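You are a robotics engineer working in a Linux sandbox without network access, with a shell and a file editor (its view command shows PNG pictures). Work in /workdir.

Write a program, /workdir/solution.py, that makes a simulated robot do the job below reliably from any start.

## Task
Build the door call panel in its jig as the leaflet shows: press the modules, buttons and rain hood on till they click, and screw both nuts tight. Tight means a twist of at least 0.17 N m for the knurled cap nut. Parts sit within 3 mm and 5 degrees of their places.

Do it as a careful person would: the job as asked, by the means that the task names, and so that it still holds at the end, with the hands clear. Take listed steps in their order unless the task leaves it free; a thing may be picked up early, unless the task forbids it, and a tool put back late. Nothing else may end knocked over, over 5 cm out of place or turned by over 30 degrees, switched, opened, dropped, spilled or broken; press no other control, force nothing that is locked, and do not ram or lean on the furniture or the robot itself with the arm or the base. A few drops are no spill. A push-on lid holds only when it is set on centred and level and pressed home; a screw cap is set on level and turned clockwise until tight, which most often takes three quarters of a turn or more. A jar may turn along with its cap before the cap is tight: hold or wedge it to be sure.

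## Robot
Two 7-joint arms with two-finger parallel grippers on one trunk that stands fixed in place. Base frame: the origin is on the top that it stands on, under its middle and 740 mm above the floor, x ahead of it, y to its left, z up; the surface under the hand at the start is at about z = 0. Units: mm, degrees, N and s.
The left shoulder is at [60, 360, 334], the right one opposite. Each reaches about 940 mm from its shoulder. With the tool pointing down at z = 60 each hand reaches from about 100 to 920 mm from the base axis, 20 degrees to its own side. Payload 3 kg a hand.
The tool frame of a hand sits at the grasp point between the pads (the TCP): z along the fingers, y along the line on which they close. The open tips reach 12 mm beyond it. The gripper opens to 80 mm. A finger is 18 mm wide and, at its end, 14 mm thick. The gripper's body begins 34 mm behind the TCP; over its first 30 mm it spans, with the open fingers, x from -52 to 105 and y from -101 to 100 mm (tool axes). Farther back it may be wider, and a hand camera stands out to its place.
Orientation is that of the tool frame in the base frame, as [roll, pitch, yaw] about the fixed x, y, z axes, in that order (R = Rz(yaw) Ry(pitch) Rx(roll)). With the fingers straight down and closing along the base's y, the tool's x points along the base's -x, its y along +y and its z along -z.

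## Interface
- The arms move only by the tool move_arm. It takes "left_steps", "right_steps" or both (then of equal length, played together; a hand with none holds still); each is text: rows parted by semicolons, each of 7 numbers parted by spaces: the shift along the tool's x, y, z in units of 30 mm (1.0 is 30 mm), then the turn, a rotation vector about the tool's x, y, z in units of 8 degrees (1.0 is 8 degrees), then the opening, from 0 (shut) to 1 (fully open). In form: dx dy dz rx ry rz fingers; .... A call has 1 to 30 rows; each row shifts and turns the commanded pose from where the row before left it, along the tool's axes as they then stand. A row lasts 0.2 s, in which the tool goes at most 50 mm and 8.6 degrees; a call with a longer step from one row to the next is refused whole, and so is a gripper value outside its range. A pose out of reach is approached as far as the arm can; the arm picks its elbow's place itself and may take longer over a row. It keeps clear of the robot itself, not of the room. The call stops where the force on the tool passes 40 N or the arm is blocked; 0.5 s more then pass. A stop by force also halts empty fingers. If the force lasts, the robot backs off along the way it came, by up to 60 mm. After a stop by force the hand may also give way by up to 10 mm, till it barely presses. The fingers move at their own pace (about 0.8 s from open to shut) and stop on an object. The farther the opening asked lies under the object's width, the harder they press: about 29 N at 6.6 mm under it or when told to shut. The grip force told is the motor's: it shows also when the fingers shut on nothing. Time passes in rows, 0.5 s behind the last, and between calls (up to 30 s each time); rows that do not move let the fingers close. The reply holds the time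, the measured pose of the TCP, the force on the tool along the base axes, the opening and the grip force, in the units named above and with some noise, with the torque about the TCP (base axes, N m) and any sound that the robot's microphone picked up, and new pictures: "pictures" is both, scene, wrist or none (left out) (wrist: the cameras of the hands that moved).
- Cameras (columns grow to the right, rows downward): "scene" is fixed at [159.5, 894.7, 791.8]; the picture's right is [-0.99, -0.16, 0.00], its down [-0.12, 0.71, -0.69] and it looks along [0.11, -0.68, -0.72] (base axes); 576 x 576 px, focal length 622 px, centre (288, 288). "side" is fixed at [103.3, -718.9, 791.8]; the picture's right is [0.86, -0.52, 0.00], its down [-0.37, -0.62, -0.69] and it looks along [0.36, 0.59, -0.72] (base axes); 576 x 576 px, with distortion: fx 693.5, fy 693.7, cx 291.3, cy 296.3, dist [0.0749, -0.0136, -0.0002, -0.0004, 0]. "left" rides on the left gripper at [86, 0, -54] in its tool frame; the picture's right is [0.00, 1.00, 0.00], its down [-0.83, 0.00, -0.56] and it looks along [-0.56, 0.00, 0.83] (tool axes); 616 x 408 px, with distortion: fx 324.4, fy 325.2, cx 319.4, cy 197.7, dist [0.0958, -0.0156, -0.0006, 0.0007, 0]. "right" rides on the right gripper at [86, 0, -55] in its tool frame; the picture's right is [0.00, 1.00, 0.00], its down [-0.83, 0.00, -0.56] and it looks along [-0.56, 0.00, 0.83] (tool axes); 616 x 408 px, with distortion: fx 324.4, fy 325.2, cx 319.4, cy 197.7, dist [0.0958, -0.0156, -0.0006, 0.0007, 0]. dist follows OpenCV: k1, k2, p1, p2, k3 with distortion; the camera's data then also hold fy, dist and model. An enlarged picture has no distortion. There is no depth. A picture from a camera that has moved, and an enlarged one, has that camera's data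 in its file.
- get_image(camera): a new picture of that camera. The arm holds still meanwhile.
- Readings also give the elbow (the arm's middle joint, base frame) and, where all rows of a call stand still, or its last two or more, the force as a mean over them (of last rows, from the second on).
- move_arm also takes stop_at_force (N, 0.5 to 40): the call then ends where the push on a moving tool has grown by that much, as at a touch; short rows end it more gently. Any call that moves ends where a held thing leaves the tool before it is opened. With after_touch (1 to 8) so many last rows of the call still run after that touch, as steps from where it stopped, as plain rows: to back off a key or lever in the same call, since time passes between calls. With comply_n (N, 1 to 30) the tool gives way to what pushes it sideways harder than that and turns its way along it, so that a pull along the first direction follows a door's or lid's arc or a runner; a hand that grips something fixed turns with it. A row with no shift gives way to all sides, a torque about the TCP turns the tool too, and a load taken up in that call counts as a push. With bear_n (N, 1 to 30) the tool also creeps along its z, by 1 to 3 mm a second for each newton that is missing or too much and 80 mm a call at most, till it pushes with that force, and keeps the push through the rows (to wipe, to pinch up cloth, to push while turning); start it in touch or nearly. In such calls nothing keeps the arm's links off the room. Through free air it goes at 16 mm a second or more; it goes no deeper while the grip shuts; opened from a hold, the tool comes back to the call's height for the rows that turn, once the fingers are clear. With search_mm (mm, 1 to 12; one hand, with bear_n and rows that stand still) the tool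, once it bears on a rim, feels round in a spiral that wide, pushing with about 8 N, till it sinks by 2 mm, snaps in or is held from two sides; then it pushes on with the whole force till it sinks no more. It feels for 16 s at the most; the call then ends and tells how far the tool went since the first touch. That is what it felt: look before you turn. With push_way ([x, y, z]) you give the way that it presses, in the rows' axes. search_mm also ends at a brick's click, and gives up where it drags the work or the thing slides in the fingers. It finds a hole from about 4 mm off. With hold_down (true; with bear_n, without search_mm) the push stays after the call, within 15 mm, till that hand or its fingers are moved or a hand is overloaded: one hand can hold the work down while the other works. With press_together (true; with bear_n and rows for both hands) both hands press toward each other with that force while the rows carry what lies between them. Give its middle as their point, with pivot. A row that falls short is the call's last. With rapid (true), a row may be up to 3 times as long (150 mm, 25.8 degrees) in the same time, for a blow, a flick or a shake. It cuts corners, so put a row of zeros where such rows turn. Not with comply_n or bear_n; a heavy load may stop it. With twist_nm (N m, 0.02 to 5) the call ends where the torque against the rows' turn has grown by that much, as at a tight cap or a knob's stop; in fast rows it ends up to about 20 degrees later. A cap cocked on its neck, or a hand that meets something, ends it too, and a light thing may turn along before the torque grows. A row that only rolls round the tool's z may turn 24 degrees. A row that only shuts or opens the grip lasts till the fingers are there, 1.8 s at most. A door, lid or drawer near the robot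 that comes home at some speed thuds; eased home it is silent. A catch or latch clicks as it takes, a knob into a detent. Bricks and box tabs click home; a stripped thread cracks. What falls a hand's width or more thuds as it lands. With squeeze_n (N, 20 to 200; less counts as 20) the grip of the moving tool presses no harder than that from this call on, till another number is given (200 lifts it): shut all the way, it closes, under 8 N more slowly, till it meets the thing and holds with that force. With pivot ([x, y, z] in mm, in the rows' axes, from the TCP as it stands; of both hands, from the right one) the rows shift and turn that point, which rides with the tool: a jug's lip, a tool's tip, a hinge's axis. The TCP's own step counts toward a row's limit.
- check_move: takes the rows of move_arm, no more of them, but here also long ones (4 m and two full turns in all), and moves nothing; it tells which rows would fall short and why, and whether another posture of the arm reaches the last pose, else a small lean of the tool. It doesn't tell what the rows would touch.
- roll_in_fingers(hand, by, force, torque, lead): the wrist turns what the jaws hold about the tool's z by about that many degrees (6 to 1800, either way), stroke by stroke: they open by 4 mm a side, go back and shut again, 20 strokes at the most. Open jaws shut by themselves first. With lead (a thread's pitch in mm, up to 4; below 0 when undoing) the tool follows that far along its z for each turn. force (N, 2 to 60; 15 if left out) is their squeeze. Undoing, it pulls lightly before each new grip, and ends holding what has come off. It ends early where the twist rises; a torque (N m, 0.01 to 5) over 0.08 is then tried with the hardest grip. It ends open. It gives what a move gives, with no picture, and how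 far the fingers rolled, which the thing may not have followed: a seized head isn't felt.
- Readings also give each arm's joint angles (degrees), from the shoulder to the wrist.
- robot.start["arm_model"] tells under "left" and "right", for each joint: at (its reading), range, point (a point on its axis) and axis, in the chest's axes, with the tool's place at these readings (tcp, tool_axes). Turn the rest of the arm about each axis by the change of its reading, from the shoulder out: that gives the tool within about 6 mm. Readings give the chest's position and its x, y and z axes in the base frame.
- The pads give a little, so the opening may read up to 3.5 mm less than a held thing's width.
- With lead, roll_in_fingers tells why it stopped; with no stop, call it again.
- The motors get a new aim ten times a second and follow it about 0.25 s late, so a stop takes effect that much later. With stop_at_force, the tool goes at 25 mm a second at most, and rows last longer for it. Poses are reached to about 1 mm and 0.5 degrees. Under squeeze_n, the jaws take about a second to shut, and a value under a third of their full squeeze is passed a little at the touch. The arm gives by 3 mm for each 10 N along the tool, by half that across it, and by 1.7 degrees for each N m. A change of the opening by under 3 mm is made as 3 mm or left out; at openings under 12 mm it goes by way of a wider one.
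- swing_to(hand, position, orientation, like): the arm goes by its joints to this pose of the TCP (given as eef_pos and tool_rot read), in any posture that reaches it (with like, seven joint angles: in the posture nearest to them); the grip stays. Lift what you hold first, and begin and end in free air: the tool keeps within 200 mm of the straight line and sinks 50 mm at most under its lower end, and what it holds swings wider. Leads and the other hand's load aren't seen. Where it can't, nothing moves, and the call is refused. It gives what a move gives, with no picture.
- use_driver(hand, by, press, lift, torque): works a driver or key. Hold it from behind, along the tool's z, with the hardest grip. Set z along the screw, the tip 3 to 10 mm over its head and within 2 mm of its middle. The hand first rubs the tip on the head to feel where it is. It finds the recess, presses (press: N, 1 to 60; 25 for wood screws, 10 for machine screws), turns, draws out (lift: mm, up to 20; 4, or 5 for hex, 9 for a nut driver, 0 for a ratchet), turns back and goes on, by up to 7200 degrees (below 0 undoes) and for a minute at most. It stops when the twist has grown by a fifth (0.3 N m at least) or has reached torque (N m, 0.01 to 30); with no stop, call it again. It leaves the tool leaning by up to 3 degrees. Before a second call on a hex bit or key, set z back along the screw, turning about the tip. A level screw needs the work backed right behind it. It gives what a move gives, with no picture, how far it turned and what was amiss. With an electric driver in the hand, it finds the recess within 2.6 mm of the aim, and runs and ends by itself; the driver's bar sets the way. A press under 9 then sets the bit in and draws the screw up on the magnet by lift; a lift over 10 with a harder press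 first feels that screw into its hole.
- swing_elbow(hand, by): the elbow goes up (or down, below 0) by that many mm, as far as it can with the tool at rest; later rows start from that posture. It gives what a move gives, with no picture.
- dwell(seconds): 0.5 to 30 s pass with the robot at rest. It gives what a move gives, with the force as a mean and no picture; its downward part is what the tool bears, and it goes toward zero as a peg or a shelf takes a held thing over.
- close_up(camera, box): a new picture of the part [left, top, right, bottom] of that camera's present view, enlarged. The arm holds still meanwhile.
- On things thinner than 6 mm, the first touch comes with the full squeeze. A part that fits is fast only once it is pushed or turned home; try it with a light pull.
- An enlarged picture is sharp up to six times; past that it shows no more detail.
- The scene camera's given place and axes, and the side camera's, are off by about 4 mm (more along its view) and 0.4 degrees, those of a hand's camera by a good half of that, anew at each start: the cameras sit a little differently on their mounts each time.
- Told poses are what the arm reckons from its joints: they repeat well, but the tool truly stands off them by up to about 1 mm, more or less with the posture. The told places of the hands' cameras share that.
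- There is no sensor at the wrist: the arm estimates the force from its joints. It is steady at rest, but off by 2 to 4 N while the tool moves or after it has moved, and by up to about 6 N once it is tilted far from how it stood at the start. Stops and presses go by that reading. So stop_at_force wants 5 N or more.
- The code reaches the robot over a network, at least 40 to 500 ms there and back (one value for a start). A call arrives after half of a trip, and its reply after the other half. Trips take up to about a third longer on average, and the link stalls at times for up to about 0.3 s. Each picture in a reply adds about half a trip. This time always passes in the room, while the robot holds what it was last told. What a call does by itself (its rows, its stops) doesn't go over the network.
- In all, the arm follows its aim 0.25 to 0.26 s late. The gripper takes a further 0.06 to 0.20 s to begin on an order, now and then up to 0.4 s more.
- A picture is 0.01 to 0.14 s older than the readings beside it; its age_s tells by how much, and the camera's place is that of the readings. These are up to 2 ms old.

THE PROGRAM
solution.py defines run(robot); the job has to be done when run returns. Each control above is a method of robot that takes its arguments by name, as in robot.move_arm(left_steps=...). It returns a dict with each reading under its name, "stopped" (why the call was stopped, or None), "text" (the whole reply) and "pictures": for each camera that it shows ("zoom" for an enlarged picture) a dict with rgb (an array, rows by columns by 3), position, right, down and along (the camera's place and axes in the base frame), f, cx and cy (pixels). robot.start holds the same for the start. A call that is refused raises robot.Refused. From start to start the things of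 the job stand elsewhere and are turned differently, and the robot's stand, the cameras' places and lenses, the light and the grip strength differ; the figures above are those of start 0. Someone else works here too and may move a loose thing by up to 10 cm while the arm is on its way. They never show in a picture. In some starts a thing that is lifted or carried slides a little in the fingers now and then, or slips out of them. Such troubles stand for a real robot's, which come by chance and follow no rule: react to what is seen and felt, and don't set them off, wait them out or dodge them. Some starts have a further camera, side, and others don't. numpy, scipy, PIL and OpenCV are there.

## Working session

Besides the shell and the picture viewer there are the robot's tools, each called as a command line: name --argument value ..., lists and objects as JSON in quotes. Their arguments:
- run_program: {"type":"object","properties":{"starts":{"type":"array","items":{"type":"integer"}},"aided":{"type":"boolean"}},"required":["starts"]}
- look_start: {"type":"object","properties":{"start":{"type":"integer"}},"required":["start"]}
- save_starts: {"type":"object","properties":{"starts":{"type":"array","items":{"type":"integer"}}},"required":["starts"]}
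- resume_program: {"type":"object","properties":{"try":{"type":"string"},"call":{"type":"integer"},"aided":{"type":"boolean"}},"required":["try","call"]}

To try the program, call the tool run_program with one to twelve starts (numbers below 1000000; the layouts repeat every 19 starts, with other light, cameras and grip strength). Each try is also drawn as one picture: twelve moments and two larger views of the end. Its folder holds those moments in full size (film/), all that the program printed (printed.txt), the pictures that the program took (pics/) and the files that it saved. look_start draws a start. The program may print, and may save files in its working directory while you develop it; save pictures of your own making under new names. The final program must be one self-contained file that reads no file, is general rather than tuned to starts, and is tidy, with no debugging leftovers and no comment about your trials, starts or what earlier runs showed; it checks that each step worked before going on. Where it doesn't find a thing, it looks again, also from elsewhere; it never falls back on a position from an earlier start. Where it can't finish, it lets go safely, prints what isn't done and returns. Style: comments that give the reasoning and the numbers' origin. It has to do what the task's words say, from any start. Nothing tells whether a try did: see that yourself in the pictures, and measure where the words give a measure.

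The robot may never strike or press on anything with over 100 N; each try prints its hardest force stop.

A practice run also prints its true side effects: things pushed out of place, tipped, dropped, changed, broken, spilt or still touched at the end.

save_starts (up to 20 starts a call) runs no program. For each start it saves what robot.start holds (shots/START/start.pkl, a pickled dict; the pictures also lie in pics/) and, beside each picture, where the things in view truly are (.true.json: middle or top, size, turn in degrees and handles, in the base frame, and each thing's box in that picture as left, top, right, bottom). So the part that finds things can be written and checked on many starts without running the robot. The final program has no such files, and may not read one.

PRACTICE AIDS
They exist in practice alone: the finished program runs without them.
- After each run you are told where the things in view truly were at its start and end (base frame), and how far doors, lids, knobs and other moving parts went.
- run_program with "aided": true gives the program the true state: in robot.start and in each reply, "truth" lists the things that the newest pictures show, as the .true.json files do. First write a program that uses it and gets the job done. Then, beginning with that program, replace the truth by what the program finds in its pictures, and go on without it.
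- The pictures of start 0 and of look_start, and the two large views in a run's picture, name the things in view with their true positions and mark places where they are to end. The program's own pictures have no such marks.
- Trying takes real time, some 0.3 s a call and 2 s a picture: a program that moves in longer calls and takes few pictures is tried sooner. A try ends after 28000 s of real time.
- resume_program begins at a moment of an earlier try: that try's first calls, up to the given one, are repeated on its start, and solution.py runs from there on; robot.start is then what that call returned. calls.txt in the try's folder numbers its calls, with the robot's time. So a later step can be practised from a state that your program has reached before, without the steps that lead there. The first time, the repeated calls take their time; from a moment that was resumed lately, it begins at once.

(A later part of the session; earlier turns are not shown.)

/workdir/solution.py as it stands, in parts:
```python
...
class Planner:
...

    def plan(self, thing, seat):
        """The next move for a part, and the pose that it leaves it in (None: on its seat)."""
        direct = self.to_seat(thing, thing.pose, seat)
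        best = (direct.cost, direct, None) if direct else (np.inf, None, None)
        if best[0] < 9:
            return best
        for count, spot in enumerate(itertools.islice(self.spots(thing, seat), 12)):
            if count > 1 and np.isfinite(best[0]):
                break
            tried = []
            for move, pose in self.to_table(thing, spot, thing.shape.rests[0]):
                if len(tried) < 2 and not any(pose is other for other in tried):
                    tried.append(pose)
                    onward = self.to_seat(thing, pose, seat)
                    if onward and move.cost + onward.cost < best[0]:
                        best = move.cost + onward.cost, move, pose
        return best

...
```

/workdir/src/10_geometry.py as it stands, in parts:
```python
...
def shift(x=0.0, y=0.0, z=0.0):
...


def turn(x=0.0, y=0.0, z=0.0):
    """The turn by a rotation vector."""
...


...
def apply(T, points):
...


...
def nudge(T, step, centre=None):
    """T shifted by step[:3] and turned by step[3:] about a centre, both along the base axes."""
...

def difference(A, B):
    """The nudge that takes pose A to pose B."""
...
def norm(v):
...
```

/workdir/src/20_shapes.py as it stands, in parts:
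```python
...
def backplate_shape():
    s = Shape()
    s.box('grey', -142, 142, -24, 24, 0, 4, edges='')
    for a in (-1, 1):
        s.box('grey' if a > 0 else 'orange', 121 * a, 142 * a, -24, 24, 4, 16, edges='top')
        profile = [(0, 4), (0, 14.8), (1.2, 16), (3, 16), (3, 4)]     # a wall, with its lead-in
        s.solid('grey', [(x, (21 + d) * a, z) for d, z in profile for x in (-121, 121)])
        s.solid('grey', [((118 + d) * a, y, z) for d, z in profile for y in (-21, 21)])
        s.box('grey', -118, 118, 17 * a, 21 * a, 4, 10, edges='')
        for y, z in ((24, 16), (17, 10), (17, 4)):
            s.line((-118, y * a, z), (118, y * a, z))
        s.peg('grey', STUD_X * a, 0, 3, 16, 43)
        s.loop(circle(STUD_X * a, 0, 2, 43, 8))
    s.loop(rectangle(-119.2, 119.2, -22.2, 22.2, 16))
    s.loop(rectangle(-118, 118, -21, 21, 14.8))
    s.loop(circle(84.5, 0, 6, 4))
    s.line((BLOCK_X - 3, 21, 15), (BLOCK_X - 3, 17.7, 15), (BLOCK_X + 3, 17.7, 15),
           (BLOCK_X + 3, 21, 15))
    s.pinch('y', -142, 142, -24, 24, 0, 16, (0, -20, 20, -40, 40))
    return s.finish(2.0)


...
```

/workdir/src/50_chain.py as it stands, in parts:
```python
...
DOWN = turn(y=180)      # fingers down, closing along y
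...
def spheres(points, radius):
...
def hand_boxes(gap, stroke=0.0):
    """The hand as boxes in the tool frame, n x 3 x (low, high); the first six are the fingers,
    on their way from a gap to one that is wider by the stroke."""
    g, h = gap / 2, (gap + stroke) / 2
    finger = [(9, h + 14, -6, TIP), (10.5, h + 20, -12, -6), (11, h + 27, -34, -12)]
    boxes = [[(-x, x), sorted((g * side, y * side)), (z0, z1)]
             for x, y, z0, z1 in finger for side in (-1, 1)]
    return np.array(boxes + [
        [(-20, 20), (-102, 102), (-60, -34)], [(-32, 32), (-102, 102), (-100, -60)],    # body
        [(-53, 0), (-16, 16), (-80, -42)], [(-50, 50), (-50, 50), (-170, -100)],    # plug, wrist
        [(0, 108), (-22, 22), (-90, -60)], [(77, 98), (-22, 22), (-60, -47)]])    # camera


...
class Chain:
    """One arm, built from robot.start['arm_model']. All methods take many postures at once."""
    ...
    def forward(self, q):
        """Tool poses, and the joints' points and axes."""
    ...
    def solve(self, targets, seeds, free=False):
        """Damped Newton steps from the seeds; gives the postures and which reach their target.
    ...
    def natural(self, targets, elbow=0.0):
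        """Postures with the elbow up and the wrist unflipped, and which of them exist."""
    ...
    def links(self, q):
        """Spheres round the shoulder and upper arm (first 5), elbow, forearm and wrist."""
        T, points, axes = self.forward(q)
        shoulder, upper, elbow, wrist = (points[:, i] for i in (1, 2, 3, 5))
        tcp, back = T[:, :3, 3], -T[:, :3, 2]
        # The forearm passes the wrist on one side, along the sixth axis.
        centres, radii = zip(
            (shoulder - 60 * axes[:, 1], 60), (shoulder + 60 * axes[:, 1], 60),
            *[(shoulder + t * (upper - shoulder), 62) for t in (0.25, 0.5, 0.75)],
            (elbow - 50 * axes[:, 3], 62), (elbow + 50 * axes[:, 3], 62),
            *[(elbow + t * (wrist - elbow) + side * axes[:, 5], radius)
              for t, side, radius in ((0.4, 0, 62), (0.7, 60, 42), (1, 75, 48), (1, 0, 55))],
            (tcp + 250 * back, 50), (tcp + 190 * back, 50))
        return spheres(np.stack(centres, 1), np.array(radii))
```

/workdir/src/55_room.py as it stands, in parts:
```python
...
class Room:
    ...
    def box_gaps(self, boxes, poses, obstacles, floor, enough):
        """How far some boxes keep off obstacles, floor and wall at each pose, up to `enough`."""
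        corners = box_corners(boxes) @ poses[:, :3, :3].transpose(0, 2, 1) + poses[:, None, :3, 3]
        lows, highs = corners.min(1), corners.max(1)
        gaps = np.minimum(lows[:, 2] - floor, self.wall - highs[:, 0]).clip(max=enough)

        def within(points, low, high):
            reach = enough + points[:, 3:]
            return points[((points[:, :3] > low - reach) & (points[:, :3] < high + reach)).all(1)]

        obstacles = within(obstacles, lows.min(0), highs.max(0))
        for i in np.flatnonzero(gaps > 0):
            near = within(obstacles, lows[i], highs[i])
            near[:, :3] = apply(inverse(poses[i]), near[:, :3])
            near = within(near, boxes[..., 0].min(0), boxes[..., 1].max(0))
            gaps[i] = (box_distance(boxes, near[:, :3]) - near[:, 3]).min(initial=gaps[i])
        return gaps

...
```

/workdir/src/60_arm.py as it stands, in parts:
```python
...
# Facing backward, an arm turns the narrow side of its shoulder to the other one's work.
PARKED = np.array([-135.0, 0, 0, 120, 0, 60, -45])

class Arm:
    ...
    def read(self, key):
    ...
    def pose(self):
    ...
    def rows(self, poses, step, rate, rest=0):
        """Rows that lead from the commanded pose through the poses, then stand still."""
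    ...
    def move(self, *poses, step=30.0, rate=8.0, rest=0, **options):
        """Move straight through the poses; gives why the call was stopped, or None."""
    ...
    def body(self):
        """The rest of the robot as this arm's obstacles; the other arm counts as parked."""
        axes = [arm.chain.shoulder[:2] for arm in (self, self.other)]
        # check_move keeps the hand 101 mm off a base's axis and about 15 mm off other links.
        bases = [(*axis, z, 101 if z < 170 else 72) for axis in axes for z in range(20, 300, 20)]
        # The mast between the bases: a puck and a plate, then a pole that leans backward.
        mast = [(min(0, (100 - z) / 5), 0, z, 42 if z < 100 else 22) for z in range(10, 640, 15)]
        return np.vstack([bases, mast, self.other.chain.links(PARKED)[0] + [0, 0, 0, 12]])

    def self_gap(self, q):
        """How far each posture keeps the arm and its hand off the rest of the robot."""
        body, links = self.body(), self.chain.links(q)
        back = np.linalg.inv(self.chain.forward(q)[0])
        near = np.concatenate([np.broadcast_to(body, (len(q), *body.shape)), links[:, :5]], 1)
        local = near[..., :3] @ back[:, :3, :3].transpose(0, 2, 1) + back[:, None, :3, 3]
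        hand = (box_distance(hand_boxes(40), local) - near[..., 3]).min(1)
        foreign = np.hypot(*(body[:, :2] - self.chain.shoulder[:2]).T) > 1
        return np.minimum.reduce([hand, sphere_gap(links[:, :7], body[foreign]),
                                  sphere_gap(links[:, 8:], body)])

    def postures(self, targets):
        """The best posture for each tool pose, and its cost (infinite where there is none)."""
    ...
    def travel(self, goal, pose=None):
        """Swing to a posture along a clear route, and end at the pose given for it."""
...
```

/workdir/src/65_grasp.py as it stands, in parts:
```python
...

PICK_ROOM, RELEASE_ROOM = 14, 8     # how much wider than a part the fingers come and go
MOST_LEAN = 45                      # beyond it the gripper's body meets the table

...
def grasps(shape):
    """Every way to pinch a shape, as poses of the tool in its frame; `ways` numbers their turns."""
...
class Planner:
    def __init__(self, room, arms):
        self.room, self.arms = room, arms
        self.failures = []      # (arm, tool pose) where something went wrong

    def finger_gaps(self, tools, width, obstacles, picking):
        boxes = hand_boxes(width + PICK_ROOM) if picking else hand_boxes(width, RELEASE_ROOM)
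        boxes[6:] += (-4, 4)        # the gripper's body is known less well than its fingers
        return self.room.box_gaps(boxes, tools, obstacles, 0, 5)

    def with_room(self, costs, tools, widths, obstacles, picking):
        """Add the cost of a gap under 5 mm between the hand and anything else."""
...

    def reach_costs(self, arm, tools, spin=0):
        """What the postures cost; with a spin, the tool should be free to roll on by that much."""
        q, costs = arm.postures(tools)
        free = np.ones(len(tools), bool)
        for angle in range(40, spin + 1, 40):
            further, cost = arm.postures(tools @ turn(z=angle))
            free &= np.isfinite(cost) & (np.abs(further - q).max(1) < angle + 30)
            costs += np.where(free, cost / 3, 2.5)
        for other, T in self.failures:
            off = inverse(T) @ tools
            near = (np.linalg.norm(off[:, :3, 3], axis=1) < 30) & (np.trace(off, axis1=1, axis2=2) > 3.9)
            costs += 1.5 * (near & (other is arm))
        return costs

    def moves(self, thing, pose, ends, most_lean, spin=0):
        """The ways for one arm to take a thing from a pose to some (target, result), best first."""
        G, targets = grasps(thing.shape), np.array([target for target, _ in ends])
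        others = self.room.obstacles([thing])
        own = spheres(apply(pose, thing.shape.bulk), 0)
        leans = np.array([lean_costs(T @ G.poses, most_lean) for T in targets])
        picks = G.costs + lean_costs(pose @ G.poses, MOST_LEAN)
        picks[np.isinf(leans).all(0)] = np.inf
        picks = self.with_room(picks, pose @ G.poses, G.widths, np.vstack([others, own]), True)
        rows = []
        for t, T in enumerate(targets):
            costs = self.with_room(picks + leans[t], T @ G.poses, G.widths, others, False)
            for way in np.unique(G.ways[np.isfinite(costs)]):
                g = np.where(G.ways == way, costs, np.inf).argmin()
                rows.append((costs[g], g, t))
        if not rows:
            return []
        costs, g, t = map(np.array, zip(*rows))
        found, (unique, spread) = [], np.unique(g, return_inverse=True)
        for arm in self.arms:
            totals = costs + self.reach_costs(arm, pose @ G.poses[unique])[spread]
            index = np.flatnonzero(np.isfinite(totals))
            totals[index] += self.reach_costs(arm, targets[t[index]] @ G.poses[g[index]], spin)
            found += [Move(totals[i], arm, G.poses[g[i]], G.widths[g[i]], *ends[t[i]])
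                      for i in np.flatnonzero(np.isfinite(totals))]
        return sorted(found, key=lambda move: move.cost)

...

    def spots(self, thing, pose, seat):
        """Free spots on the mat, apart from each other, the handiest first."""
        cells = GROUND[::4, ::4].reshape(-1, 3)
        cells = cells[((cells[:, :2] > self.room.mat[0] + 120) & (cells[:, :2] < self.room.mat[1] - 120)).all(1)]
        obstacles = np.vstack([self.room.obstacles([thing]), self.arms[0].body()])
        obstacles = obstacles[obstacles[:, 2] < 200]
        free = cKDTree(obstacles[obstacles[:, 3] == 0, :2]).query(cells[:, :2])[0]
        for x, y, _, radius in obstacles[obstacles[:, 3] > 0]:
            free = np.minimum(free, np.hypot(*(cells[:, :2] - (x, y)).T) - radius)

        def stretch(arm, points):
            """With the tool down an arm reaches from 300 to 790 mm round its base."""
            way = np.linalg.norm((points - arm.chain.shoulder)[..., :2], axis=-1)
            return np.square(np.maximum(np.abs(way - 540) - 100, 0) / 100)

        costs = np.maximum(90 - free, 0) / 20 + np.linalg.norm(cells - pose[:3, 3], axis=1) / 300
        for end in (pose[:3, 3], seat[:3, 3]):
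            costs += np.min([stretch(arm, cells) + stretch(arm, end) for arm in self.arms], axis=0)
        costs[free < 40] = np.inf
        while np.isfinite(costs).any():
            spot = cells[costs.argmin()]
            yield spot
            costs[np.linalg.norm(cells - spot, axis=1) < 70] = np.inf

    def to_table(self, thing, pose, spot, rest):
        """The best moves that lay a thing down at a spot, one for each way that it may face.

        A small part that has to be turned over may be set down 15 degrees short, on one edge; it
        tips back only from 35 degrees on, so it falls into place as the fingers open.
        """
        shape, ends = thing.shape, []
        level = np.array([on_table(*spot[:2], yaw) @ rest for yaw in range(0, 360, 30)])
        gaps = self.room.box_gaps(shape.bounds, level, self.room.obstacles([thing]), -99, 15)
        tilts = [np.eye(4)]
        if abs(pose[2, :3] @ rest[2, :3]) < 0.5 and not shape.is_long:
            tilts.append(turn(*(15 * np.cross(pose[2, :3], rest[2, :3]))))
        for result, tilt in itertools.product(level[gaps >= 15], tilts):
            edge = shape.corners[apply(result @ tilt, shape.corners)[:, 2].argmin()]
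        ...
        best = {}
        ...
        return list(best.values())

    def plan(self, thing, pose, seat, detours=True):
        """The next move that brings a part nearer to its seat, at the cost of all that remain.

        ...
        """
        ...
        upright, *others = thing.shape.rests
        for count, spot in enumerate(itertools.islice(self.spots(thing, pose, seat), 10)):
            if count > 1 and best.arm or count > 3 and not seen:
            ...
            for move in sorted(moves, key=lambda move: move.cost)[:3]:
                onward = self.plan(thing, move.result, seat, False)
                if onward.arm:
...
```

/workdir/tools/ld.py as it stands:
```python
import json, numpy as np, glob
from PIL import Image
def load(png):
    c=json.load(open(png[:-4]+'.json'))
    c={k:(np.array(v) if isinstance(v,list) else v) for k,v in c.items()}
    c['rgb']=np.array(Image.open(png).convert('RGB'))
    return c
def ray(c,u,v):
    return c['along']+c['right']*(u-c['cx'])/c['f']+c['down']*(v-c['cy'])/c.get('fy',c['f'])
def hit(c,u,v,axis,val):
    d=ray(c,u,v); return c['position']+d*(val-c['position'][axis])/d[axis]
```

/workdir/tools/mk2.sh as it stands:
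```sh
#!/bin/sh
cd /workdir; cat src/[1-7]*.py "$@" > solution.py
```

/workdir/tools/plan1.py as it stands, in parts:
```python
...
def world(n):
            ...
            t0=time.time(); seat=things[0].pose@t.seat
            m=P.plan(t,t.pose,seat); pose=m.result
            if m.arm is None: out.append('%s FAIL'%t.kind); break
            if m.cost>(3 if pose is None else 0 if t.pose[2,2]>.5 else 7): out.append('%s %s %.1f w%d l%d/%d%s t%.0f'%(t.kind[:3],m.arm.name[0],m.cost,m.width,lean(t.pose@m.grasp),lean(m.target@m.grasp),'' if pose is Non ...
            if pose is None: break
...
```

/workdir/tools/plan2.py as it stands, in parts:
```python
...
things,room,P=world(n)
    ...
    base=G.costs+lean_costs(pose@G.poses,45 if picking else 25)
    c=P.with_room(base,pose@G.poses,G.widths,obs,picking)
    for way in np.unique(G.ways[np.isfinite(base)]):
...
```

```bash
cd /workdir && python3 - <<'E'
s=open('src/65_grasp.py').read()
a=s.index('    def finger_gaps('); b=s.index('    def reach_costs')
s=s[:a]+'''    def room_costs(self, thing, pose, wanted, picking):
        """What the wanted grasps cost on a thing at a pose, where the hand has under 5 mm of room."""
        G = grasps(thing.shape)
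        costs = self.rated.setdefault((pose.tobytes(), picking), np.full(len(wanted), np.nan))
        wanted = wanted & np.isnan(costs)
        obstacles = self.obstacles
        if picking:
            obstacles = np.vstack([obstacles, spheres(apply(pose, thing.shape.bulk), 0)])
        for width in np.unique(G.widths[wanted]):
            index = np.flatnonzero(wanted & (G.widths == width))
            boxes = hand_boxes(width + JAW_ROOM) if picking else hand_boxes(width, JAW_ROOM)
            # The gripper's body is known less well than its fingers.
            gaps = np.minimum(*[self.room.box_gaps(part, pose @ G.poses[index], obstacles, 0, 5)
                                for part in (boxes[:6], boxes[6:] + (-3, 3))])
            costs[index] = np.where(gaps < 0.8, np.inf, (5 - gaps) ** 2 / 6)
        return np.nan_to_num(costs, nan=np.inf, posinf=np.inf)

'''+s[b:]
s=s.replace('''        others = self.room.obstacles([thing])
        own = spheres(apply(pose, thing.shape.bulk), 0)
''','')
s=s.replace("picks = self.with_room(picks, pose @ G.poses, G.widths, np.vstack([others, own]), True)","picks += self.room_costs(thing, pose, np.isfinite(picks), True)")
s=s.replace("costs = self.with_room(picks + leans[t], T @ G.poses, G.widths, others, False)","costs = picks + leans[t]\n            costs += self.room_costs(thing, T, np.isfinite(costs), False)")
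s=s.replace("PICK_ROOM, RELEASE_ROOM = 14, 8     # how much wider than a part the fingers come and go\nMOST_LEAN = 45                      #","JAW_ROOM = 8        # how much wider than a part the fingers come and go\nMOST_LEAN = 45      #")
s=s.replace("where something went wrong\n","where something went wrong\n        self.obstacles, self.rated = None, {}       # kept while one plan is made\n")
s=s.replace("np.vstack([self.room.obstacles([thing]), self.arms[0].body()])","np.vstack([self.obstacles, self.arms[0].body()])").replace("level, self.room.obstacles([thing]), -99","level, self.obstacles, -99")
s=s.replace("def spots(self, thing, pose, seat)","def spots(self, pose, seat)").replace("self.spots(thing, pose, seat)","self.spots(pose, seat)")
s=s.replace("    def plan(self, thing, pose, seat, detours=True):","""    def plan(self, thing, seat):
        self.obstacles, self.rated = self.room.obstacles([thing]), {}
        return self.best_move(thing, thing.pose, seat, True)

    def best_move(self, thing, pose, seat, detours):""").replace("self.plan(thing, move.result, seat, False)","self.best_move(thing, move.result, seat, False)")
open('src/65_grasp.py','w').write(s)
s=open('src/55_room.py').read()
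s=s.replace('''        for i in np.flatnonzero(gaps > 0):
            near = within(obstacles, lows[i], highs[i])
''','''        for i in np.flatnonzero(gaps > 0) if len(obstacles) else ():
            near = within(obstacles, lows[i], highs[i])
            if not len(near):
                continue
''')
open('src/55_room.py','w').write(s)
s=open('src/20_shapes.py').read()
s=s.replace('(0, -20, 20, -40, 40)','(0, -20, 20, -40, 40, -60, 60)')
open('src/20_shapes.py','w').write(s)
s=open('tools/plan1.py').read()
s=s.replace("P.plan(t,t.pose,seat)","P.plan(t,seat)").replace(" t%.0f'%","'%").replace(",time.time()-t0))","))")
open('tools/plan1.py','w').write(s)
s=open('tools/plan2.py').read()
s=s.replace("    c=P.with_room(base,pose@G.poses,G.widths,obs,picking)","    P.obstacles=others; c=base+P.room_costs(t,pose,np.isfinite(base),picking)")
open('tools/plan2.py','w').write(s)
E
cd tools; export OMP_NUM_THREADS=1 OPENBLAS_NUM_THREADS=1; (timeout 570 python3 plan1.py 0 1 2 3 4 5 6 7 8 > /tmp/a.txt 2>&1 & timeout 570 python3 plan1.py 9 10 11 12 13 14 15 16 17 18 > /tmp/b.txt 2>&1; wait); cat /tmp/a.txt /tmp/b.txt
```

```text
0 T26 bac r 3.9 w48 l0/0 | boa l 4.6 w28 l-15/-15 | red r 9.0 w30 l-30/45>(370,-200) | blu r 11.3 w30 l-30/45>(110,100)
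1 T37 boa l 6.4 w12 l30/30 | red l 8.1 w30 l0/0>(420,-93) | yel l 8.3 w30 l0/0>(400,-73) | nut r 4.0 w22 l0/0
2 T30 bac l 3.9 w48 l0/0 | boa l 3.1 w28 l0/0 | red l 8.4 w30 l-30/45>(390,-100) | yel r 8.0 w30 l-30/45>(390,-100) | blu r 9.9 w30 l0/0>(500,-373) | blu r 7.4 w30 l-30/45>(510,-380)
3 T43 boa r 3.2 w12 l0/0 | spe l 4.9 w36 l-30/-30>(110,-80) | red r 8.0 w30 l0/0>(440,-113) | green FAIL | blu l 10.6 w30 l45/-30>(390,-140) | nut l 4.3 w22 l0/0
4 T49 boa l 9.1 w12 l-30/-30 | cam r 5.2 w30 l-15/-15 | spe r 4.0 w30 l-30/-30 | red l 7.3 w30 l-30/45>(270,-20) | gre r 9.1 w30 l15/15>(540,66) | blu r 9.1 w30 l-30/45>(110,80) | nut l 17.0 w22 l-15/-15>(270,-20) | nut r 10.0 w22 l0/0 | hoo r 5.6 w3 l0/0
5 T49 boa l 8.0 w12 l-30/-30 | cam r 5.2 w30 l-15/-15 | spe r 4.3 w30 l30/30 | red r 13.6 w30 l-15/-15>(476,-10) | red r 9.8 w30 l45/-30>(470,0) | yel r 7.2 w30 l45/-30>(110,80) | fas l 4.8 w48 l0/0 | nut r 10.0 w22 l0/0 | hoo r 5.6 w3 l0/0
6 T31 boa l 5.6 w28 l0/0 | red l 8.7 w30 l0/0>(460,-53) | nut r 3.9 w22 l0/0
7 T70 boa l 6.1 w28 l0/0>(430,-180) | cam r 3.7 w30 l-30/-30 | red l 7.5 w30 l-30/45>(410,-140) | yel l 9.1 w30 l0/0>(420,-133) | gre r 9.4 w30 l-15/-15>(420,-133) | nut r 6.9 w22 l0/0 | hoo r 6.6 w3 l0/0
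8 T42 boa l 6.7 w28 l0/0>(510,-20) | boa r 3.2 w12 l0/0 | cam r 5.2 w30 l-15/-15 | spe r 4.7 w30 l-30/-30 | yellow FAIL | blu r 7.5 w30 l-30/45>(110,80) | nut r 10.0 w22 l0/0 | hoo r 5.6 w3 l0/0
9 T50 boa r 4.2 w12 l-15/-15 | red r 7.7 w30 l-30/45>(110,120) | yel l 8.2 w30 l0/0>(540,-153) | gre r 9.4 w30 l15/15>(540,-153) | blu l 9.3 w30 l-15/-15>(540,-133) | nut r 3.9 w22 l0/0 | nut l 6.1 w22 l0/0
10 T36 boa l 7.7 w12 l30/30 | cam r 3.4 w30 l-15/-15 | gre r 10.3 w30 l15/15>(77,120) | gre r 7.3 w30 l45/-30>(90,120) | blue FAIL | nut r 7.3 w22 l0/0 | nut l 3.7 w22 l0/0 | hoo r 5.4 w3 l0/0
11 T80 boa l 9.9 w28 l30/30 | cam l 7.4 w30 l0/0>(270,-40) | cam r 5.2 w30 l-15/-15 | spe l 6.5 w36 l0/0>(270,-40) | spe r 4.0 w30 l30/30 | yel l 11.7 w30 l0/0>(320,-33) | yel l 9.2 w30 l-30/45>(310,-40) | blu l 8.3 w30 l0/0>(360,-13) | nut r 10.0 w22 l0/0 | hoo r 6.6 w3 l0/0
12 T55 boa l 6.4 w28 l0/0>(390,180) | cam r 3.7 w30 l-30/-30 | yel l 8.2 w30 l0/0>(480,-113) | gre r 11.1 w30 l0/0>(400,106) | nut r 9.3 w22 l0/0 | hoo r 4.6 w3 l-15/-15
13 T71 boa l 10.4 w12 l30/30 | cam r 5.4 w30 l-15/-15 | spe r 6.3 w30 l-30/-30 | red l 9.3 w30 l0/0>(420,-13) | gre r 9.3 w30 l45/-30>(410,-20) | nut FAIL | hoo r 6.1 w3 l-15/-15
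14 T48 boa l 6.7 w28 l0/0>(430,-140) | boa r 3.2 w12 l0/0 | cam r 5.2 w30 l-15/-15 | spe l 6.5 w36 l0/0>(490,-240) | spe r 4.0 w30 l30/30 | gre r 7.5 w30 l-30/45>(270,-20) | nut r 10.0 w22 l0/0 | hoo l 8.2 w55 l-15/-15>(390,-100) | hoo r 5.6 w3 l-15/-15
15 T70 boa l 8.5 w28 l-15/-15>(510,-180) | boa r 4.1 w28 l0/0 | cam r 5.4 w30 l-15/-15 | spe r 5.2 w30 l-30/-30 | yellow FAIL | gre l 8.4 w30 l-15/-15>(490,-7) | nut FAIL | hoo r 7.3 w3 l-15/-15
16 T59 boa l 6.7 w28 l0/0>(470,-200) | boa r 3.2 w12 l0/0 | cam r 5.2 w30 l-15/-15 | spe r 5.4 w30 l-30/-30 | red l 9.1 w30 l0/0>(300,-13) | green FAIL | nut r 10.0 w22 l0/0 | hoo r 5.6 w3 l0/0
17 T49 bac r 4.6 w48 l0/0 | boa l 14.0 w28 l30/30>(90,160) | boa r 5.8 w12 l15/15 | cam r 5.2 w30 l-15/-15 | spe r 4.0 w30 l-30/-30 | yel r 8.4 w30 l-30/45>(110,100) | gre l 8.3 w30 l0/0>(300,-13) | blu r 8.6 w30 l-30/45>(290,-20) | nut r 10.1 w22 l0/0 | nut r 6.4 w22 l0/0 | hoo r 5.6 w3 l0/0
18 T27 nut r 5.6 w22 l0/0 | nut r 5.9 w22 l0/0 | hoo l 4.0 w55 l-30/-30
```

```bash
cd /workdir/tools; export OMP_NUM_THREADS=1 OPENBLAS_NUM_THREADS=1; for a in "3 green" "8 yellow" "10 blue" "15 yellow" "16 green"; do echo "# $a"; python3 plan2.py $a | grep pick | sed 's/np.float64//g; s/pick //; s/w 30.0 //' | tr '\n' ';' | tr -d '()' ; echo; done
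```

```text
# 3 green
30 lean -45 yaw 163 z 14 g 0.1 c inf [inf, inf];31 lean 45 yaw -16 z 18 g 0.9 c 2.4 [inf, inf];32 lean -30 yaw 163 z 20 g 0.9 c 1.5 [inf, inf];33 lean 30 yaw -16 z 20 g 0.9 c 1.5 [inf, inf];34 lean -15 yaw 163 z 18 g 0.4 c 0.7 [inf, inf];35 lean 15 yaw -16 z 18 g 0.4 c 0.7 [inf, inf];36 lean 0 yaw 163 z 16 g 0.2 c 0.4 [inf, inf];37 lean 0 yaw -16 z 16 g 0.2 c 0.4 [inf, inf];38 lean 15 yaw 163 z 18 g 0.4 c 0.7 [inf, inf];39 lean -15 yaw -16 z 18 g 0.4 c 0.7 [inf, inf];40 lean 30 yaw 163 z 25 g 2.6 c 3.3 [inf, inf];41 lean -30 yaw -16 z 25 g 2.6 c 3.3 [inf, inf];42 lean 45 yaw 163 z 14 g 0.1 c inf [inf, inf];43 lean -45 yaw -16 z 14 g 0.1 c inf [inf, inf];
# 8 yellow
30 lean -45 yaw -45 z 14 g 0.1 c inf [inf, inf];31 lean 45 yaw 135 z 18 g 0.9 c 2.4 [inf, inf];32 lean -30 yaw -45 z 20 g 0.9 c 1.5 [inf, inf];33 lean 30 yaw 135 z 20 g 0.9 c 1.5 [inf, inf];34 lean -15 yaw -45 z 18 g 0.4 c 0.7 [inf, inf];35 lean 15 yaw 135 z 18 g 0.4 c 0.7 [inf, inf];36 lean 0 yaw -45 z 16 g 0.2 c 0.4 [inf, inf];37 lean 0 yaw 135 z 16 g 0.2 c 0.4 [inf, inf];38 lean 15 yaw -45 z 18 g 0.4 c 0.7 [inf, inf];39 lean -15 yaw 135 z 18 g 0.4 c 0.7 [inf, inf];40 lean 30 yaw -45 z 20 g 0.9 c 1.5 [inf, inf];41 lean -30 yaw 135 z 20 g 0.9 c 1.5 [inf, inf];42 lean 45 yaw -45 z 18 g 0.9 c 2.4 [inf, inf];43 lean -45 yaw 135 z 14 g 0.1 c inf [inf, inf];
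# 10 blue
30 lean -45 yaw 111 z 14 g 0.1 c inf [inf, inf];31 lean 45 yaw -68 z 14 g 0.1 c inf [inf, inf];32 lean -30 yaw 111 z 13 g 0.0 c inf [inf, 0.0];33 lean 30 yaw -68 z 13 g 0.0 c inf [inf, 0.0];34 lean -15 yaw 111 z 12 g 0.0 c inf [inf, 1.2];35 lean 15 yaw -68 z 12 g 0.0 c inf [inf, 0.0];36 lean 0 yaw 111 z 12 g 0.0 c inf [1.6, 1.3];37 lean 0 yaw -68 z 12 g 0.0 c inf [1.6, 0.0];38 lean 15 yaw 111 z 12 g 0.0 c inf [0.0, 0.6];39 lean -15 yaw -68 z 12 g 0.0 c inf [0.0, 0.6];40 lean 30 yaw 111 z 13 g 0.0 c inf [0.0, 1.2];41 lean -30 yaw -68 z 13 g 0.0 c inf [0.0, 1.2];42 lean 45 yaw 111 z 14 g 0.1 c inf [0.0, 1.3];43 lean -45 yaw -68 z 14 g 0.1 c inf [0.0, 1.3];
# 15 yellow
30 lean -45 yaw 88 z 14 g 0.1 c inf [inf, inf];31 lean 45 yaw -91 z 14 g 0.1 c inf [inf, inf];32 lean -30 yaw 88 z 20 g 0.9 c 1.5 [inf, inf];33 lean 30 yaw -91 z 20 g 0.9 c 1.5 [inf, inf];34 lean -15 yaw 88 z 18 g 0.4 c 0.7 [inf, inf];35 lean 15 yaw -91 z 18 g 0.4 c 0.7 [inf, inf];36 lean 0 yaw 88 z 16 g 0.2 c 0.4 [inf, inf];37 lean 0 yaw -91 z 16 g 0.2 c 0.4 [inf, inf];38 lean 15 yaw 88 z 18 g 0.4 c 0.7 [inf, inf];39 lean -15 yaw -91 z 18 g 0.4 c 0.7 [inf, inf];40 lean 30 yaw 88 z 20 g 0.9 c 1.5 [inf, inf];41 lean -30 yaw -91 z 20 g 0.9 c 1.5 [inf, inf];42 lean 45 yaw 88 z 18 g 0.9 c 2.4 [inf, inf];43 lean -45 yaw -91 z 14 g 0.1 c inf [inf, inf];
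# 16 green
30 lean -45 yaw -74 z 14 g 0.1 c inf [0.5, 0.6];31 lean 45 yaw 106 z 14 g 0.1 c inf [0.0, 0.6];32 lean -30 yaw -74 z 13 g 0.0 c inf [1.1, 0.3];33 lean 30 yaw 106 z 13 g 0.0 c inf [0.0, 0.3];34 lean -15 yaw -74 z 12 g 0.0 c inf [1.2, 0.0];35 lean 15 yaw 106 z 12 g 0.0 c inf [0.0, 0.0];36 lean 0 yaw -74 z 12 g 0.0 c inf [1.2, 0.0];37 lean 0 yaw 106 z 12 g 0.0 c inf [0.0, 1.1];38 lean 15 yaw -74 z 12 g 0.0 c inf [0.4, 0.0];39 lean -15 yaw 106 z 12 g 0.0 c inf [0.4, 2.1];40 lean 30 yaw -74 z 13 g 0.0 c inf [0.9, 0.0];41 lean -30 yaw 106 z 13 g 0.0 c inf [0.9, 3.1];42 lean 45 yaw -74 z 14 g 0.1 c inf [1.1, 0.0];43 lean -45 yaw 106 z 14 g 0.1 c inf [1.1, inf];
```

```bash
cd /workdir/tools; export OMP_NUM_THREADS=1 OPENBLAS_NUM_THREADS=1; cat > plan3.py <<'E'
from plan1 import *
for n in (13,4,7):
    things,room,P=world(n)
    for t in things[1:]: t.pose=things[0].pose@t.seat
    L,R=P.arms
    for t in things[-3:-1]:
        T=np.array([shift(*t.pose[:3,3])@shift(z=15)@turn(z=y)@DOWN for y in range(0,360,15)])
        for a in (L,R):
            q,ok=a.chain.natural(T); g=a.self_gap(q)
            print(n,t.pose[:2,3],a.name,' '.join('%d'%x if o else '-' for x,o in zip(g,ok)))
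E
python3 plan3.py
```

```text
13 [205.  329.5] left - - - - - - - - - - - - - - - - - - - - - - - -
13 [205.  329.5] right -63 -49 -23 -47 -59 -55 -58 -54 -33 -20 -10 -6 -7 -17 -23 -47 -59 -55 -58 -54 - - -60 -61
13 [205.   70.5] left 72 71 70 76 - - 73 72 71 75 89 103 103 103 103 103 100 81 73 72 71 75 89 85
13 [205.   70.5] right 67 67 67 67 67 67 67 67 67 67 67 67 67 67 67 67 67 67 67 - - 67 67 67
4 [255.  379.5] left - - - - - - - - - - - - - - - - - - - - - - - -
4 [255.  379.5] right -14 -15 -9 -9 -9 -11 -9 -9 -10 -9 -9 -9 -9 -9 -9 -9 -9 -11 -9 - - - -9 -12
4 [255.  120.5] left 89 89 89 89 89 - - 89 89 89 89 89 89 89 89 89 89 89 89 89 89 89 89 89
4 [255.  120.5] right 112 101 102 104 101 109 124 124 124 124 124 124 112 101 102 104 101 109 116 - - 98 99 112
7 [255.  329.5] left - - - - - - - - - - - - - - - - - - - - - - - -
7 [255.  329.5] right -13 -8 10 0 -10 -6 -8 -9 4 17 17 17 17 17 17 0 -10 -6 -8 - - - -10 -12
7 [255.   70.5] left 116 118 116 125 126 - - 120 119 123 126 126 126 126 126 126 126 124 119 120 119 123 126 126
7 [255.   70.5] right 111 111 111 111 111 111 111 111 111 111 111 111 111 111 111 111 111 111 111 - - 111 111 111
```

```bash
cd /workdir && cat > tools/p5.py <<'E'

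import re, pickle
def run(robot):
    room = Room([]); room.floor = 100
    L, R = Arm(robot, 'left', room), Arm(robot, 'right', room)
    L.other, R.other = R, L
    for arm in (L, R):
        up = shift(z=420 - arm.aim[2, 3]) @ arm.aim
        arm.move(shift(z=min(100, max(0, 350 - arm.aim[2, 3]))) @ arm.aim, shift(x=min(0, 520 - up[0, 3])) @ up, step=45)
    out = []
    def probe(A, poses, tag):
        t = robot.check_move(**A.rows(poses, 2000, 90)[0])['text']
        out.append(dict(arm=A.name, q=A.joints, other=A.other.joints, start=A.aim, poses=poses, text=t, tag=tag))
    for A, s in ((R, 1), (L, -1)):
        base = A.other.chain.shoulder * [1, 1, 0]
        for park in (-135, -158, -110):
            PARKED[0] = park
            for bearing in (8, -12, -45, -70):
                d = np.array([math.cos(math.radians(s * bearing)), math.sin(math.radians(s * bearing)), 0])
                for dy in (-40, 0, 40):
                    O = turn(z=s * bearing + 180 + dy) @ DOWN
                    T = shift(*(base + 290 * d + [0, 0, 200])) @ O
                    q, c = A.postures(T[None])
                    if not np.isfinite(c[0]): print('skip', A.name, bearing, dy); continue
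                    try: A.travel(q[0], T)
                    except Trouble as e: print(e); continue
                    for z, away, side in ((20, 0, 0), (62, 0, 0), (130, 0, 0), (25, 25, 0), (25, 0, 25), (25, 0, -25)):
                        lean = turn(*(away * np.cross([0, 0, 1], d) + side * d))
                        probe(A, [shift(*(base + r * d + [0, 0, z])) @ lean @ O for r in range(250, 104, -5)], (park, bearing, dy, z, away, side))
            T = shift(380, 0, 250) @ turn(z=180) @ DOWN
            q, c = A.postures(T[None]); A.travel(q[0], T)
        PARKED[0] = -135
        for bearing in (0, -40, 40, -70, 70):
            d = np.array([math.cos(math.radians(bearing)), math.sin(math.radians(bearing)), 0])
            for dy in (-90, -45, 0, 45, 90):
                O = turn(z=bearing + 180 + dy) @ DOWN
                T = shift(*(d * 120 + [150, 0, 200])) @ O
                q, c = A.postures(T[None])
                if not np.isfinite(c[0]): print('skip', A.name, bearing, dy); continue
                try: A.travel(q[0], T)
                except Trouble as e: print(e); continue
                for z, away in ((17, 0), (90, 0), (20, 25)):
                    lean = turn(*(away * np.cross([0, 0, 1], d)))
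                    probe(A, [shift(*(r * d + [0, 0, z])) @ lean @ O for r in range(190, 44, -5)], ('mast', bearing, dy, z, away, 0))
    pickle.dump((robot.start['arm_model'], robot.start['chest position'], out), open('probe.pkl', 'wb'))
E
tools/mk2.sh tools/p5.py
```

```text
(no output)
```

run_program --starts '[13]' --aided true

```text
start 13: the program ran to its end; ended at 959 s after 923 calls; force stops 0; side effects: none; picture: runs/026_start13/film.png
truly, at the start (base frame, mm): panel backplate middle [309.0, 254.0, 21.0], turned -90.0 degrees; long bus board middle [252.0, 504.0, 9.0], turned -172.0 degrees; panel fascia middle [393.0, 213.0, 10.0], turned -87.0 degrees; camera module middle [271.0, -162.0, 13.0], turned -72.0 degrees; speaker module middle [286.0, -98.0, 13.0], turned -179.0 degrees; red flat button middle [322.0, -229.0, 9.0], turned -152.0 degrees; yellow flat button middle [489.0, -200.0, 9.0], turned 63.0 degrees; green flat button middle [242.0, -36.0, 9.0], turned 94.0 degrees; blue flat button middle [307.0, 14.0, 9.0], turned -26.0 degrees; reader module middle [439.0, -278.0, 13.0], turned 25.0 degrees; knurled cap nut middle [218.0, -174.0, 7.0], turned -149.0 degrees; knurled cap nut middle [524.0, -66.0, 7.0], turned -148.0 degrees; rain hood middle [369.0, -143.0, 17.0], turned -88.0 degrees; leaflet middle [605.0, 205.0, 133.0], turned -91.0 degrees; sealed screw tub middle [646.0, -300.0, 32.0], turned -86.0 degrees; wire reel middle [636.0, -410.0, 24.0], turned -83.0 degrees
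truly, at the end (base frame, mm): panel backplate middle [309.0, 254.0, 21.0], turned -90.0 degrees; long bus board middle [252.0, 504.0, 9.0], turned -172.0 degrees; panel fascia middle [393.0, 213.0, 10.0], turned -87.0 degrees; camera module middle [271.0, -162.0, 13.0], turned -72.0 degrees; speaker module middle [286.0, -98.0, 13.0], turned -179.0 degrees; red flat button middle [322.0, -229.0, 9.0], turned -152.0 degrees; yellow flat button middle [489.0, -200.0, 9.0], turned 63.0 degrees; green flat button middle [242.0, -36.0, 9.0], turned 94.0 degrees; blue flat button middle [307.0, 14.0, 9.0], turned -26.0 degrees; reader module middle [439.0, -278.0, 13.0], turned 25.0 degrees; knurled cap nut middle [218.0, -174.0, 7.0], turned -149.0 degrees; knurled cap nut middle [524.0, -66.0, 7.0], turned -148.0 degrees; rain hood middle [369.0, -143.0, 17.0], turned -88.0 degrees
skip right 8 -40
skip right 8 0
skip right 8 40
skip right 8 -40
skip right 8 0
skip right 8 40
skip right 8 -40
skip right 8 0
skip right 8 40
skip right -70 -90
skip right -70 -45
skip right -70 0
skip right -70 45
skip right -70 90
skip right 70 45
skip left 8 -40
skip left 8 0
skip left 8 40
skip left 8 -40
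skip left 8 0
skip left 8 40
skip left 8 -40
skip left 8 0
skip left 8 40
skip left -70 -45
skip left 70 -90
skip left 70 -45
skip left 70 0
skip left 70 45
skip left 70 90
```

```bash
cd /workdir/tools; export OMP_NUM_THREADS=1 OPENBLAS_NUM_THREADS=1; cat > k4.py <<'E'
from dev import *
import pickle,re,collections
model,chest,out=pickle.load(open('/workdir/runs/026_start13/probe.pkl','rb'))
C={k:Chain(model[k],np.array(chest)) for k in ('left','right')}
rows=[]; why=collections.Counter()
for o in out:
    m=re.search(r'row (\d+): ([^;]*); short by ([\d.]+) mm',o['text'])
    if not m: why['none']+=1; continue
    k=int(m.group(1)); why[m.group(2)[:40]+(' first' if k==1 else '')]+=1
    if 'meet' not in m.group(2) or k==1: continue
    P=o['poses']; d=difference(P[1],P[0]); d/=norm(d[:3])
    B=nudge(P[k-1],d*float(m.group(3)))
    c=C[o['arm']]; q=o['q']; 
    for A,Bb in ((o['start'],P[0]),(P[0],B)):
        for t in np.linspace(0,1,9)[1:]: q,ok=c.solve(nudge(A,t*difference(A,Bb)),q,free=True)
    rows.append(dict(arm=o['arm'],q=q[0],other=o['other'],T=B,tag=o['tag'],why=m.group(2)))
print(why); pickle.dump((model,chest,rows),open('/tmp/bound.pkl','wb'))
for arm in ('right','left'):
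  for park in (-110,-135,-158):
    for b in (-12,-45,-70):
        r=[x for x in rows if x['arm']==arm and x['tag'][:2]==(park,b)]
        base=C['left' if arm=='right' else 'right'].shoulder[:2]
        print(arm,park,b,' | '.join(' '.join('%d'%norm(x['T'][:2,3]-base) for x in r if x['tag'][2]==dy) for dy in (-40,0,40)))
E
python3 k4.py
```

```text
Counter({"the arm would meet the robot's body": 296, 'the arm would meet the other arm': 94, "the arm would meet the robot's body first": 24, 'the arm is stretched first': 18, 'joint 4, 7 at its end (1 is at the shoul first': 4, 'joint 3, 7 at its end (1 is at the shoul first': 2})
right -110 -12 163 187 196 142 153 | 163 187 199 134 156 | 167 187 197 138 180
right -110 -45 157 161 173 140 155 176 | 157 162 174 132 157 158 | 171 164 173 140 182 155
right -110 -70 154 154 141 139 154 174 | 157 157 136 132 156 157 | 172 166 144 141 181 154
right -135 -12 159 181 189 141 153 | 156 181 189 131 156 | 167 181 187 137 180
right -135 -45 157 157 147 140 155 176 | 157 157 148 132 157 158 | 171 164 147 140 182 155
right -135 -70 154 154 141 139 154 174 | 157 157 123 132 156 157 | 172 166 144 141 181 154
right -158 -12 160 171 179 141 153 | 159 171 185 131 156 | 167 171 180 137 180
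right -158 -45 157 157 143 140 155 176 | 157 157 135 132 157 158 | 171 164 142 140 182 155
right -158 -70 154 154 141 139 154 174 | 157 157 125 132 156 157 | 172 166 144 141 181 154
left -110 -12 167 184 195 139 180 | 160 185 194 134 156 | 160 184 195 140 151
left -110 -45 171 178 187 140 154 182 | 157 178 187 132 158 157 | 157 178 187 140 177 154
left -110 -70 172 166 158 141 154 181 | 156 156 159 132 156 156 | 154 154 158 139 174 154
left -135 -12 167 179 194 140 180 | 158 179 195 132 156 | 159 179 194 140 151
left -135 -45 171 184 192 140 154 182 | 157 184 192 132 160 157 | 157 184 192 140 178 154
left -135 -70 172 166 168 141 154 181 | 156 158 169 132 156 156 | 154 157 168 139 174 154
left -158 -12 167 185 191 136 180 | 159 186 193 131 156 | 159 185 191 141 151
left -158 -45 171 164 160 140 154 182 | 157 157 161 132 157 157 | 157 157 160 140 176 154
left -158 -70 172 166 144 141 154 181 | 156 156 126 132 156 156 | 154 154 141 139 174 154
```

```bash
cd /workdir/tools; export OMP_NUM_THREADS=1 OPENBLAS_NUM_THREADS=1; cat > k5.py <<'E'
from dev import *
import pickle,collections
from scipy.optimize import least_squares
np.set_printoptions(precision=1,suppress=True,linewidth=170)
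model,chest,rows=pickle.load(open('/tmp/bound.pkl','rb'))
C={k:Chain(model[k],np.array(chest)) for k in ('left','right')}
for k in C: print(k,C[k].forward(np.array([0,0,0,120,0,60,0.]))[2][0].round(1).tolist())
rows=[r for r in rows if 'other' in r['why']]
def parts(r):
    c=C[r['arm']]; o=C['left' if r['arm']=='right' else 'right']
    T,p,a=c.forward(r['q']); _,op,oa=o.forward(r['other'])
    return T[0],p[0],a[0],op[0],oa[0]
D=[parts(r) for r in rows]
def gaps(x):
    out=[]
    for T,p,a,op,oa in D:
        sh=op[1]; s=oa[1]; up=np.array([0,0,1.])
        other=np.array([[*(sh+x[0]*s),x[1]],[*(sh-x[2]*s),x[3]],[*(sh-x[4]*s-80*up),x[5]],[*(sh-140*up),x[6]]])
        w=p[5]; back=-T[:3,2]; tcp=T[:3,3]; el=p[3]
        own=np.array([[*(w+x[7]*a[5]),x[8]],[*w,x[9]],[*(el+.7*(w-el)+60*a[5]),42],[*(tcp+x[10]*back),x[11]],[*(tcp+190*back),x[12]],[*(tcp+130*back),x[13]]])
        g=cdist(own[:,:3],other[:,:3])-own[:,3:]-other[:,3]
        out.append((g.min(),np.unravel_index(g.argmin(),g.shape)))
    return out
x0=np.array([65,70,65,70,40,70,70,75,48,52,250,46,46,46.])
f=least_squares(lambda x:np.r_[[g for g,_ in gaps(x)],(x-x0)/8],x0,loss='soft_l1')
print(f.x); g=gaps(f.x)
d=collections.defaultdict(list)
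for (v,k),r in zip(g,rows): d[(r['arm'],int(k[0]),int(k[1]))].append(v)
for k in sorted(d): print(k,np.array(d[k]))
E
python3 k5.py
```

```text
left [[0.0, 0.0, -1.0], [0.0, 1.0, 0.0], [0.0, 0.0, -1.0], [0.0, 1.0, -0.0], [-0.9, -0.0, 0.5], [-0.0, 1.0, -0.0], [-0.0, 0.0, 1.0]]
right [[0.0, 0.0, 1.0], [0.0, 1.0, 0.0], [-0.0, -0.0, 1.0], [0.0, 1.0, 0.0], [0.9, -0.0, -0.5], [0.0, 1.0, -0.0], [0.0, 0.0, -1.0]]
[ 78.1  66.5  77.9  67.3  -6.2  85.6  70.  110.6  19.1  66.4 237.4  48.   51.6  40.6]
('left', 1, 0) [-0.5 -1.6 38.3 -0.8  2.9 -1.2  1.7]
('left', 3, 0) [ 0.2  3.1  0.2  0.3 -0.1 -1.9 -0.1 -1.9 -0.1 -2.  -2.8  0.4 -0.9  1.3 -0.9  0.4 28.8 30.9  0.6  0.8  1.5  0.8  0.6 -0.7 -0.7 -0.7]
('left', 4, 0) [-0.4  0.6 -0.4 -0.3  0.6 -0.3 -0.8  0.2 -0.8  0.3  1.2  0.3 -0.2 -0.2 -0.2 -0.7  0.2 -0.7]
('left', 5, 2) [-1.]
('right', 0, 1) [-2.4 -0.7 -0.4  0.8  1.8]
('right', 0, 2) [-2.  -0.3  1.5  5.1 -0.6]
('right', 3, 1) [ 0.5  0.2  0.5  0.5 -0.2 -0.2 -0.7 -0.8 -0.7  0.2  2.3  0.2 -2.7 -1.9 -0.1]
('right', 4, 1) [ 0.2  0.2 -0.8 -1.1  0.6 -1.1 -0.8  4.9  0.2  2.3  0.   0.9  0.   0.4]
('right', 5, 2) [-1.4 15.4  0.5]
```

```bash
cd /workdir && python3 - <<'E'
def sub(f, a, b):
    s=open(f).read(); assert s.count(a)>=1,(f,a); open(f,'w').write(s.replace(a,b,1))
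sub('src/50_chain.py','(shoulder - 60 * axes[:, 1], 60), (shoulder + 60 * axes[:, 1], 60),','(shoulder - 78 * axes[:, 1], 54), (shoulder + 78 * axes[:, 1], 54),')
sub('src/50_chain.py','(1, 75, 48)','(1, 82, 48)')
sub('src/50_chain.py','(tcp + 250 * back, 50), (tcp + 190 * back, 50))','*[(tcp + way * back, radius) for way, radius in ((237, 49), (190, 52), (130, 44))])')
sub('src/50_chain.py','''    """The hand as boxes in the tool frame, n x 3 x (low, high); the first six are the fingers,
    on their way from a gap to one that is wider by the stroke."""''','''    """The hand as boxes in the tool frame, n x 3 x (low, high). The first six are the fingers,
    on their way from a gap to one that is wider by the stroke; the last is the wrist."""''')
sub('src/50_chain.py','''        [(-53, 0), (-16, 16), (-80, -42)], [(-50, 50), (-50, 50), (-170, -100)],    # plug, wrist
        [(0, 108), (-22, 22), (-90, -60)], [(77, 98), (-22, 22), (-60, -47)]])    # camera''','''        [(0, 108), (-22, 22), (-90, -60)], [(77, 98), (-22, 22), (-60, -47)],           # camera
        [(-53, 0), (-16, 16), (-80, -42)], [(-50, 50), (-50, 50), (-170, -100)]])       # plug, wrist''')
sub('src/60_arm.py','hand_boxes(40)','hand_boxes(40)[:-1]')
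sub('src/60_arm.py','[-135.0, 0','[-158.0, 0')
sub('src/60_arm.py','[0, 0, 0, 12]','[0, 0, 0, 13]')
E
cd tools; export OMP_NUM_THREADS=1 OPENBLAS_NUM_THREADS=1; cat > k6.py <<'E'
from plan1 import *
import pickle,collections
np.set_printoptions(precision=0,suppress=True,linewidth=200)
model,chest,rows=pickle.load(open('/tmp/bound.pkl','rb'))
things,room,P=world(13); A={a.name:a for a in P.arms}
for k in A: A[k].chain=Chain(model[k],np.array(chest))
d=collections.defaultdict(list)
import dev
for r in rows:
    dev.PARKED[:]=r['other']; a=A[r['arm']]
    t=r['tag']; d[(r['arm'],'mast' if t[0]=='mast' else r['why'][-4:],t[3],t[4],t[5])].append(a.self_gap(r['q'][None])[0])
for k in sorted(d): print(k,' '.join('%d'%v for v in d[k]))
E
python3 k6.py
```

```text
('left', ' arm', 20, 0, 0) 1 -3 -12 -2 -11 0 -10
('left', ' arm', 25, 0, 25) -1 3
('left', ' arm', 25, 25, 0) 0
('left', ' arm', 62, 0, 0) -1 -1 0 -1 -1 -1 -3 -12 0 0 0 0 0 0 -2 -2 -2
('left', ' arm', 130, 0, 0) 5 6 5 -1 0 -1 -1 0 -1 -1 0 -1 -5 0 -5 -25 2 1 2 0 0 0 -6 0 -6
('left', 'body', 20, 0, 0) -4 -11 -1 0 2 -14 -4 -1 2 -12 0 2 -14 -4 -1 0 -12 0 2 -14
('left', 'body', 25, 0, -25) -10 2 -2 -8 3 -1 -9 2 -1 -10 2 -2 -8 3 -1 -9 2 -1 -10 2 -2 -8 3 -1 -9 2 -1
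('left', 'body', 25, 0, 25) -1 6 -11 -1 2 -16 -14 -1 2 -16 -1 5 -12 -1 2 -16
('left', 'body', 25, 25, 0) 0 0 0 0 1 1 0 0 -2 0 1 0 0 1 1 0 0 0 2 0 0 0 1 1 0 0
('left', 'body', 62, 0, 0) -5 -7 2 -12 -5 2 -14 -5 2 -14
('left', 'body', 130, 0, 0) -17 -19
('left', 'mast', 17, 0, 0) -9 -9 -8 -9 -7 9 -9 -8 -10 -7 58 58 24 3
('left', 'mast', 20, 25, 0) -10 15 -10 15 -10 -10 15 -7 15 -10 15 -10 15 -10
('left', 'mast', 90, 0, 0) -5 -8 -4 -8 -5 26 -3 -4 -8 -4 47 46 20 0
('right', ' arm', 20, 0, 0) -13 -15 -12 -8 -13 -11 -8
('right', ' arm', 25, 0, -25) -3
('right', ' arm', 25, 25, 0) -5 -3
('right', ' arm', 62, 0, 0) 0 0 0 -1 0 -1 -4 -2 -1 -9 -2 -7
('right', ' arm', 130, 0, 0) 0 0 0 -14 -4 -15 -29 0 4 0 -18 -19 -26 -23 -21 -20 0 0 0 -17
('right', 'body', 20, 0, 0) -13 -8 -12 2 -1 -14 3 0 -12 2 -1 -14 3 0 -12 2 -1 -14 3 0
('right', 'body', 25, 0, -25) -14 2 0 -16 3 -1 -14 2 0 -16 3 -1 -14 -2 -16 3 -1
('right', 'body', 25, 0, 25) -2 2 -10 0 3 -8 -1 2 -9 -2 2 -10 0 3 -8 -1 2 -9 -2 2 -10 0 3 -8 -1 2 -9
('right', 'body', 25, 25, 0) 1 0 -1 1 0 1 0 0 1 1 0 -1 1 0 1 0 0 1 -6 1 0 1 0 0 1
('right', 'body', 62, 0, 0) -12 2 -7 -14 3 -5 -12 2 -7 -14 3 -5 -14 3 -5
('right', 'body', 130, 0, 0) -19 -17 -17 -18 -17 -19 -17
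('right', 'mast', 17, 0, 0) -7 -9 -8 -10 -31 3 22 51 56 -18 -23 -21 -22 1
('right', 'mast', 20, 25, 0) -10 15 -10 15 -10 -9 15 -10 15 -10 15 -10 15 -10
('right', 'mast', 90, 0, 0) -5 -8 -4 -8 -5 0 11 10 13 -21 -10 -14 -16 7
```

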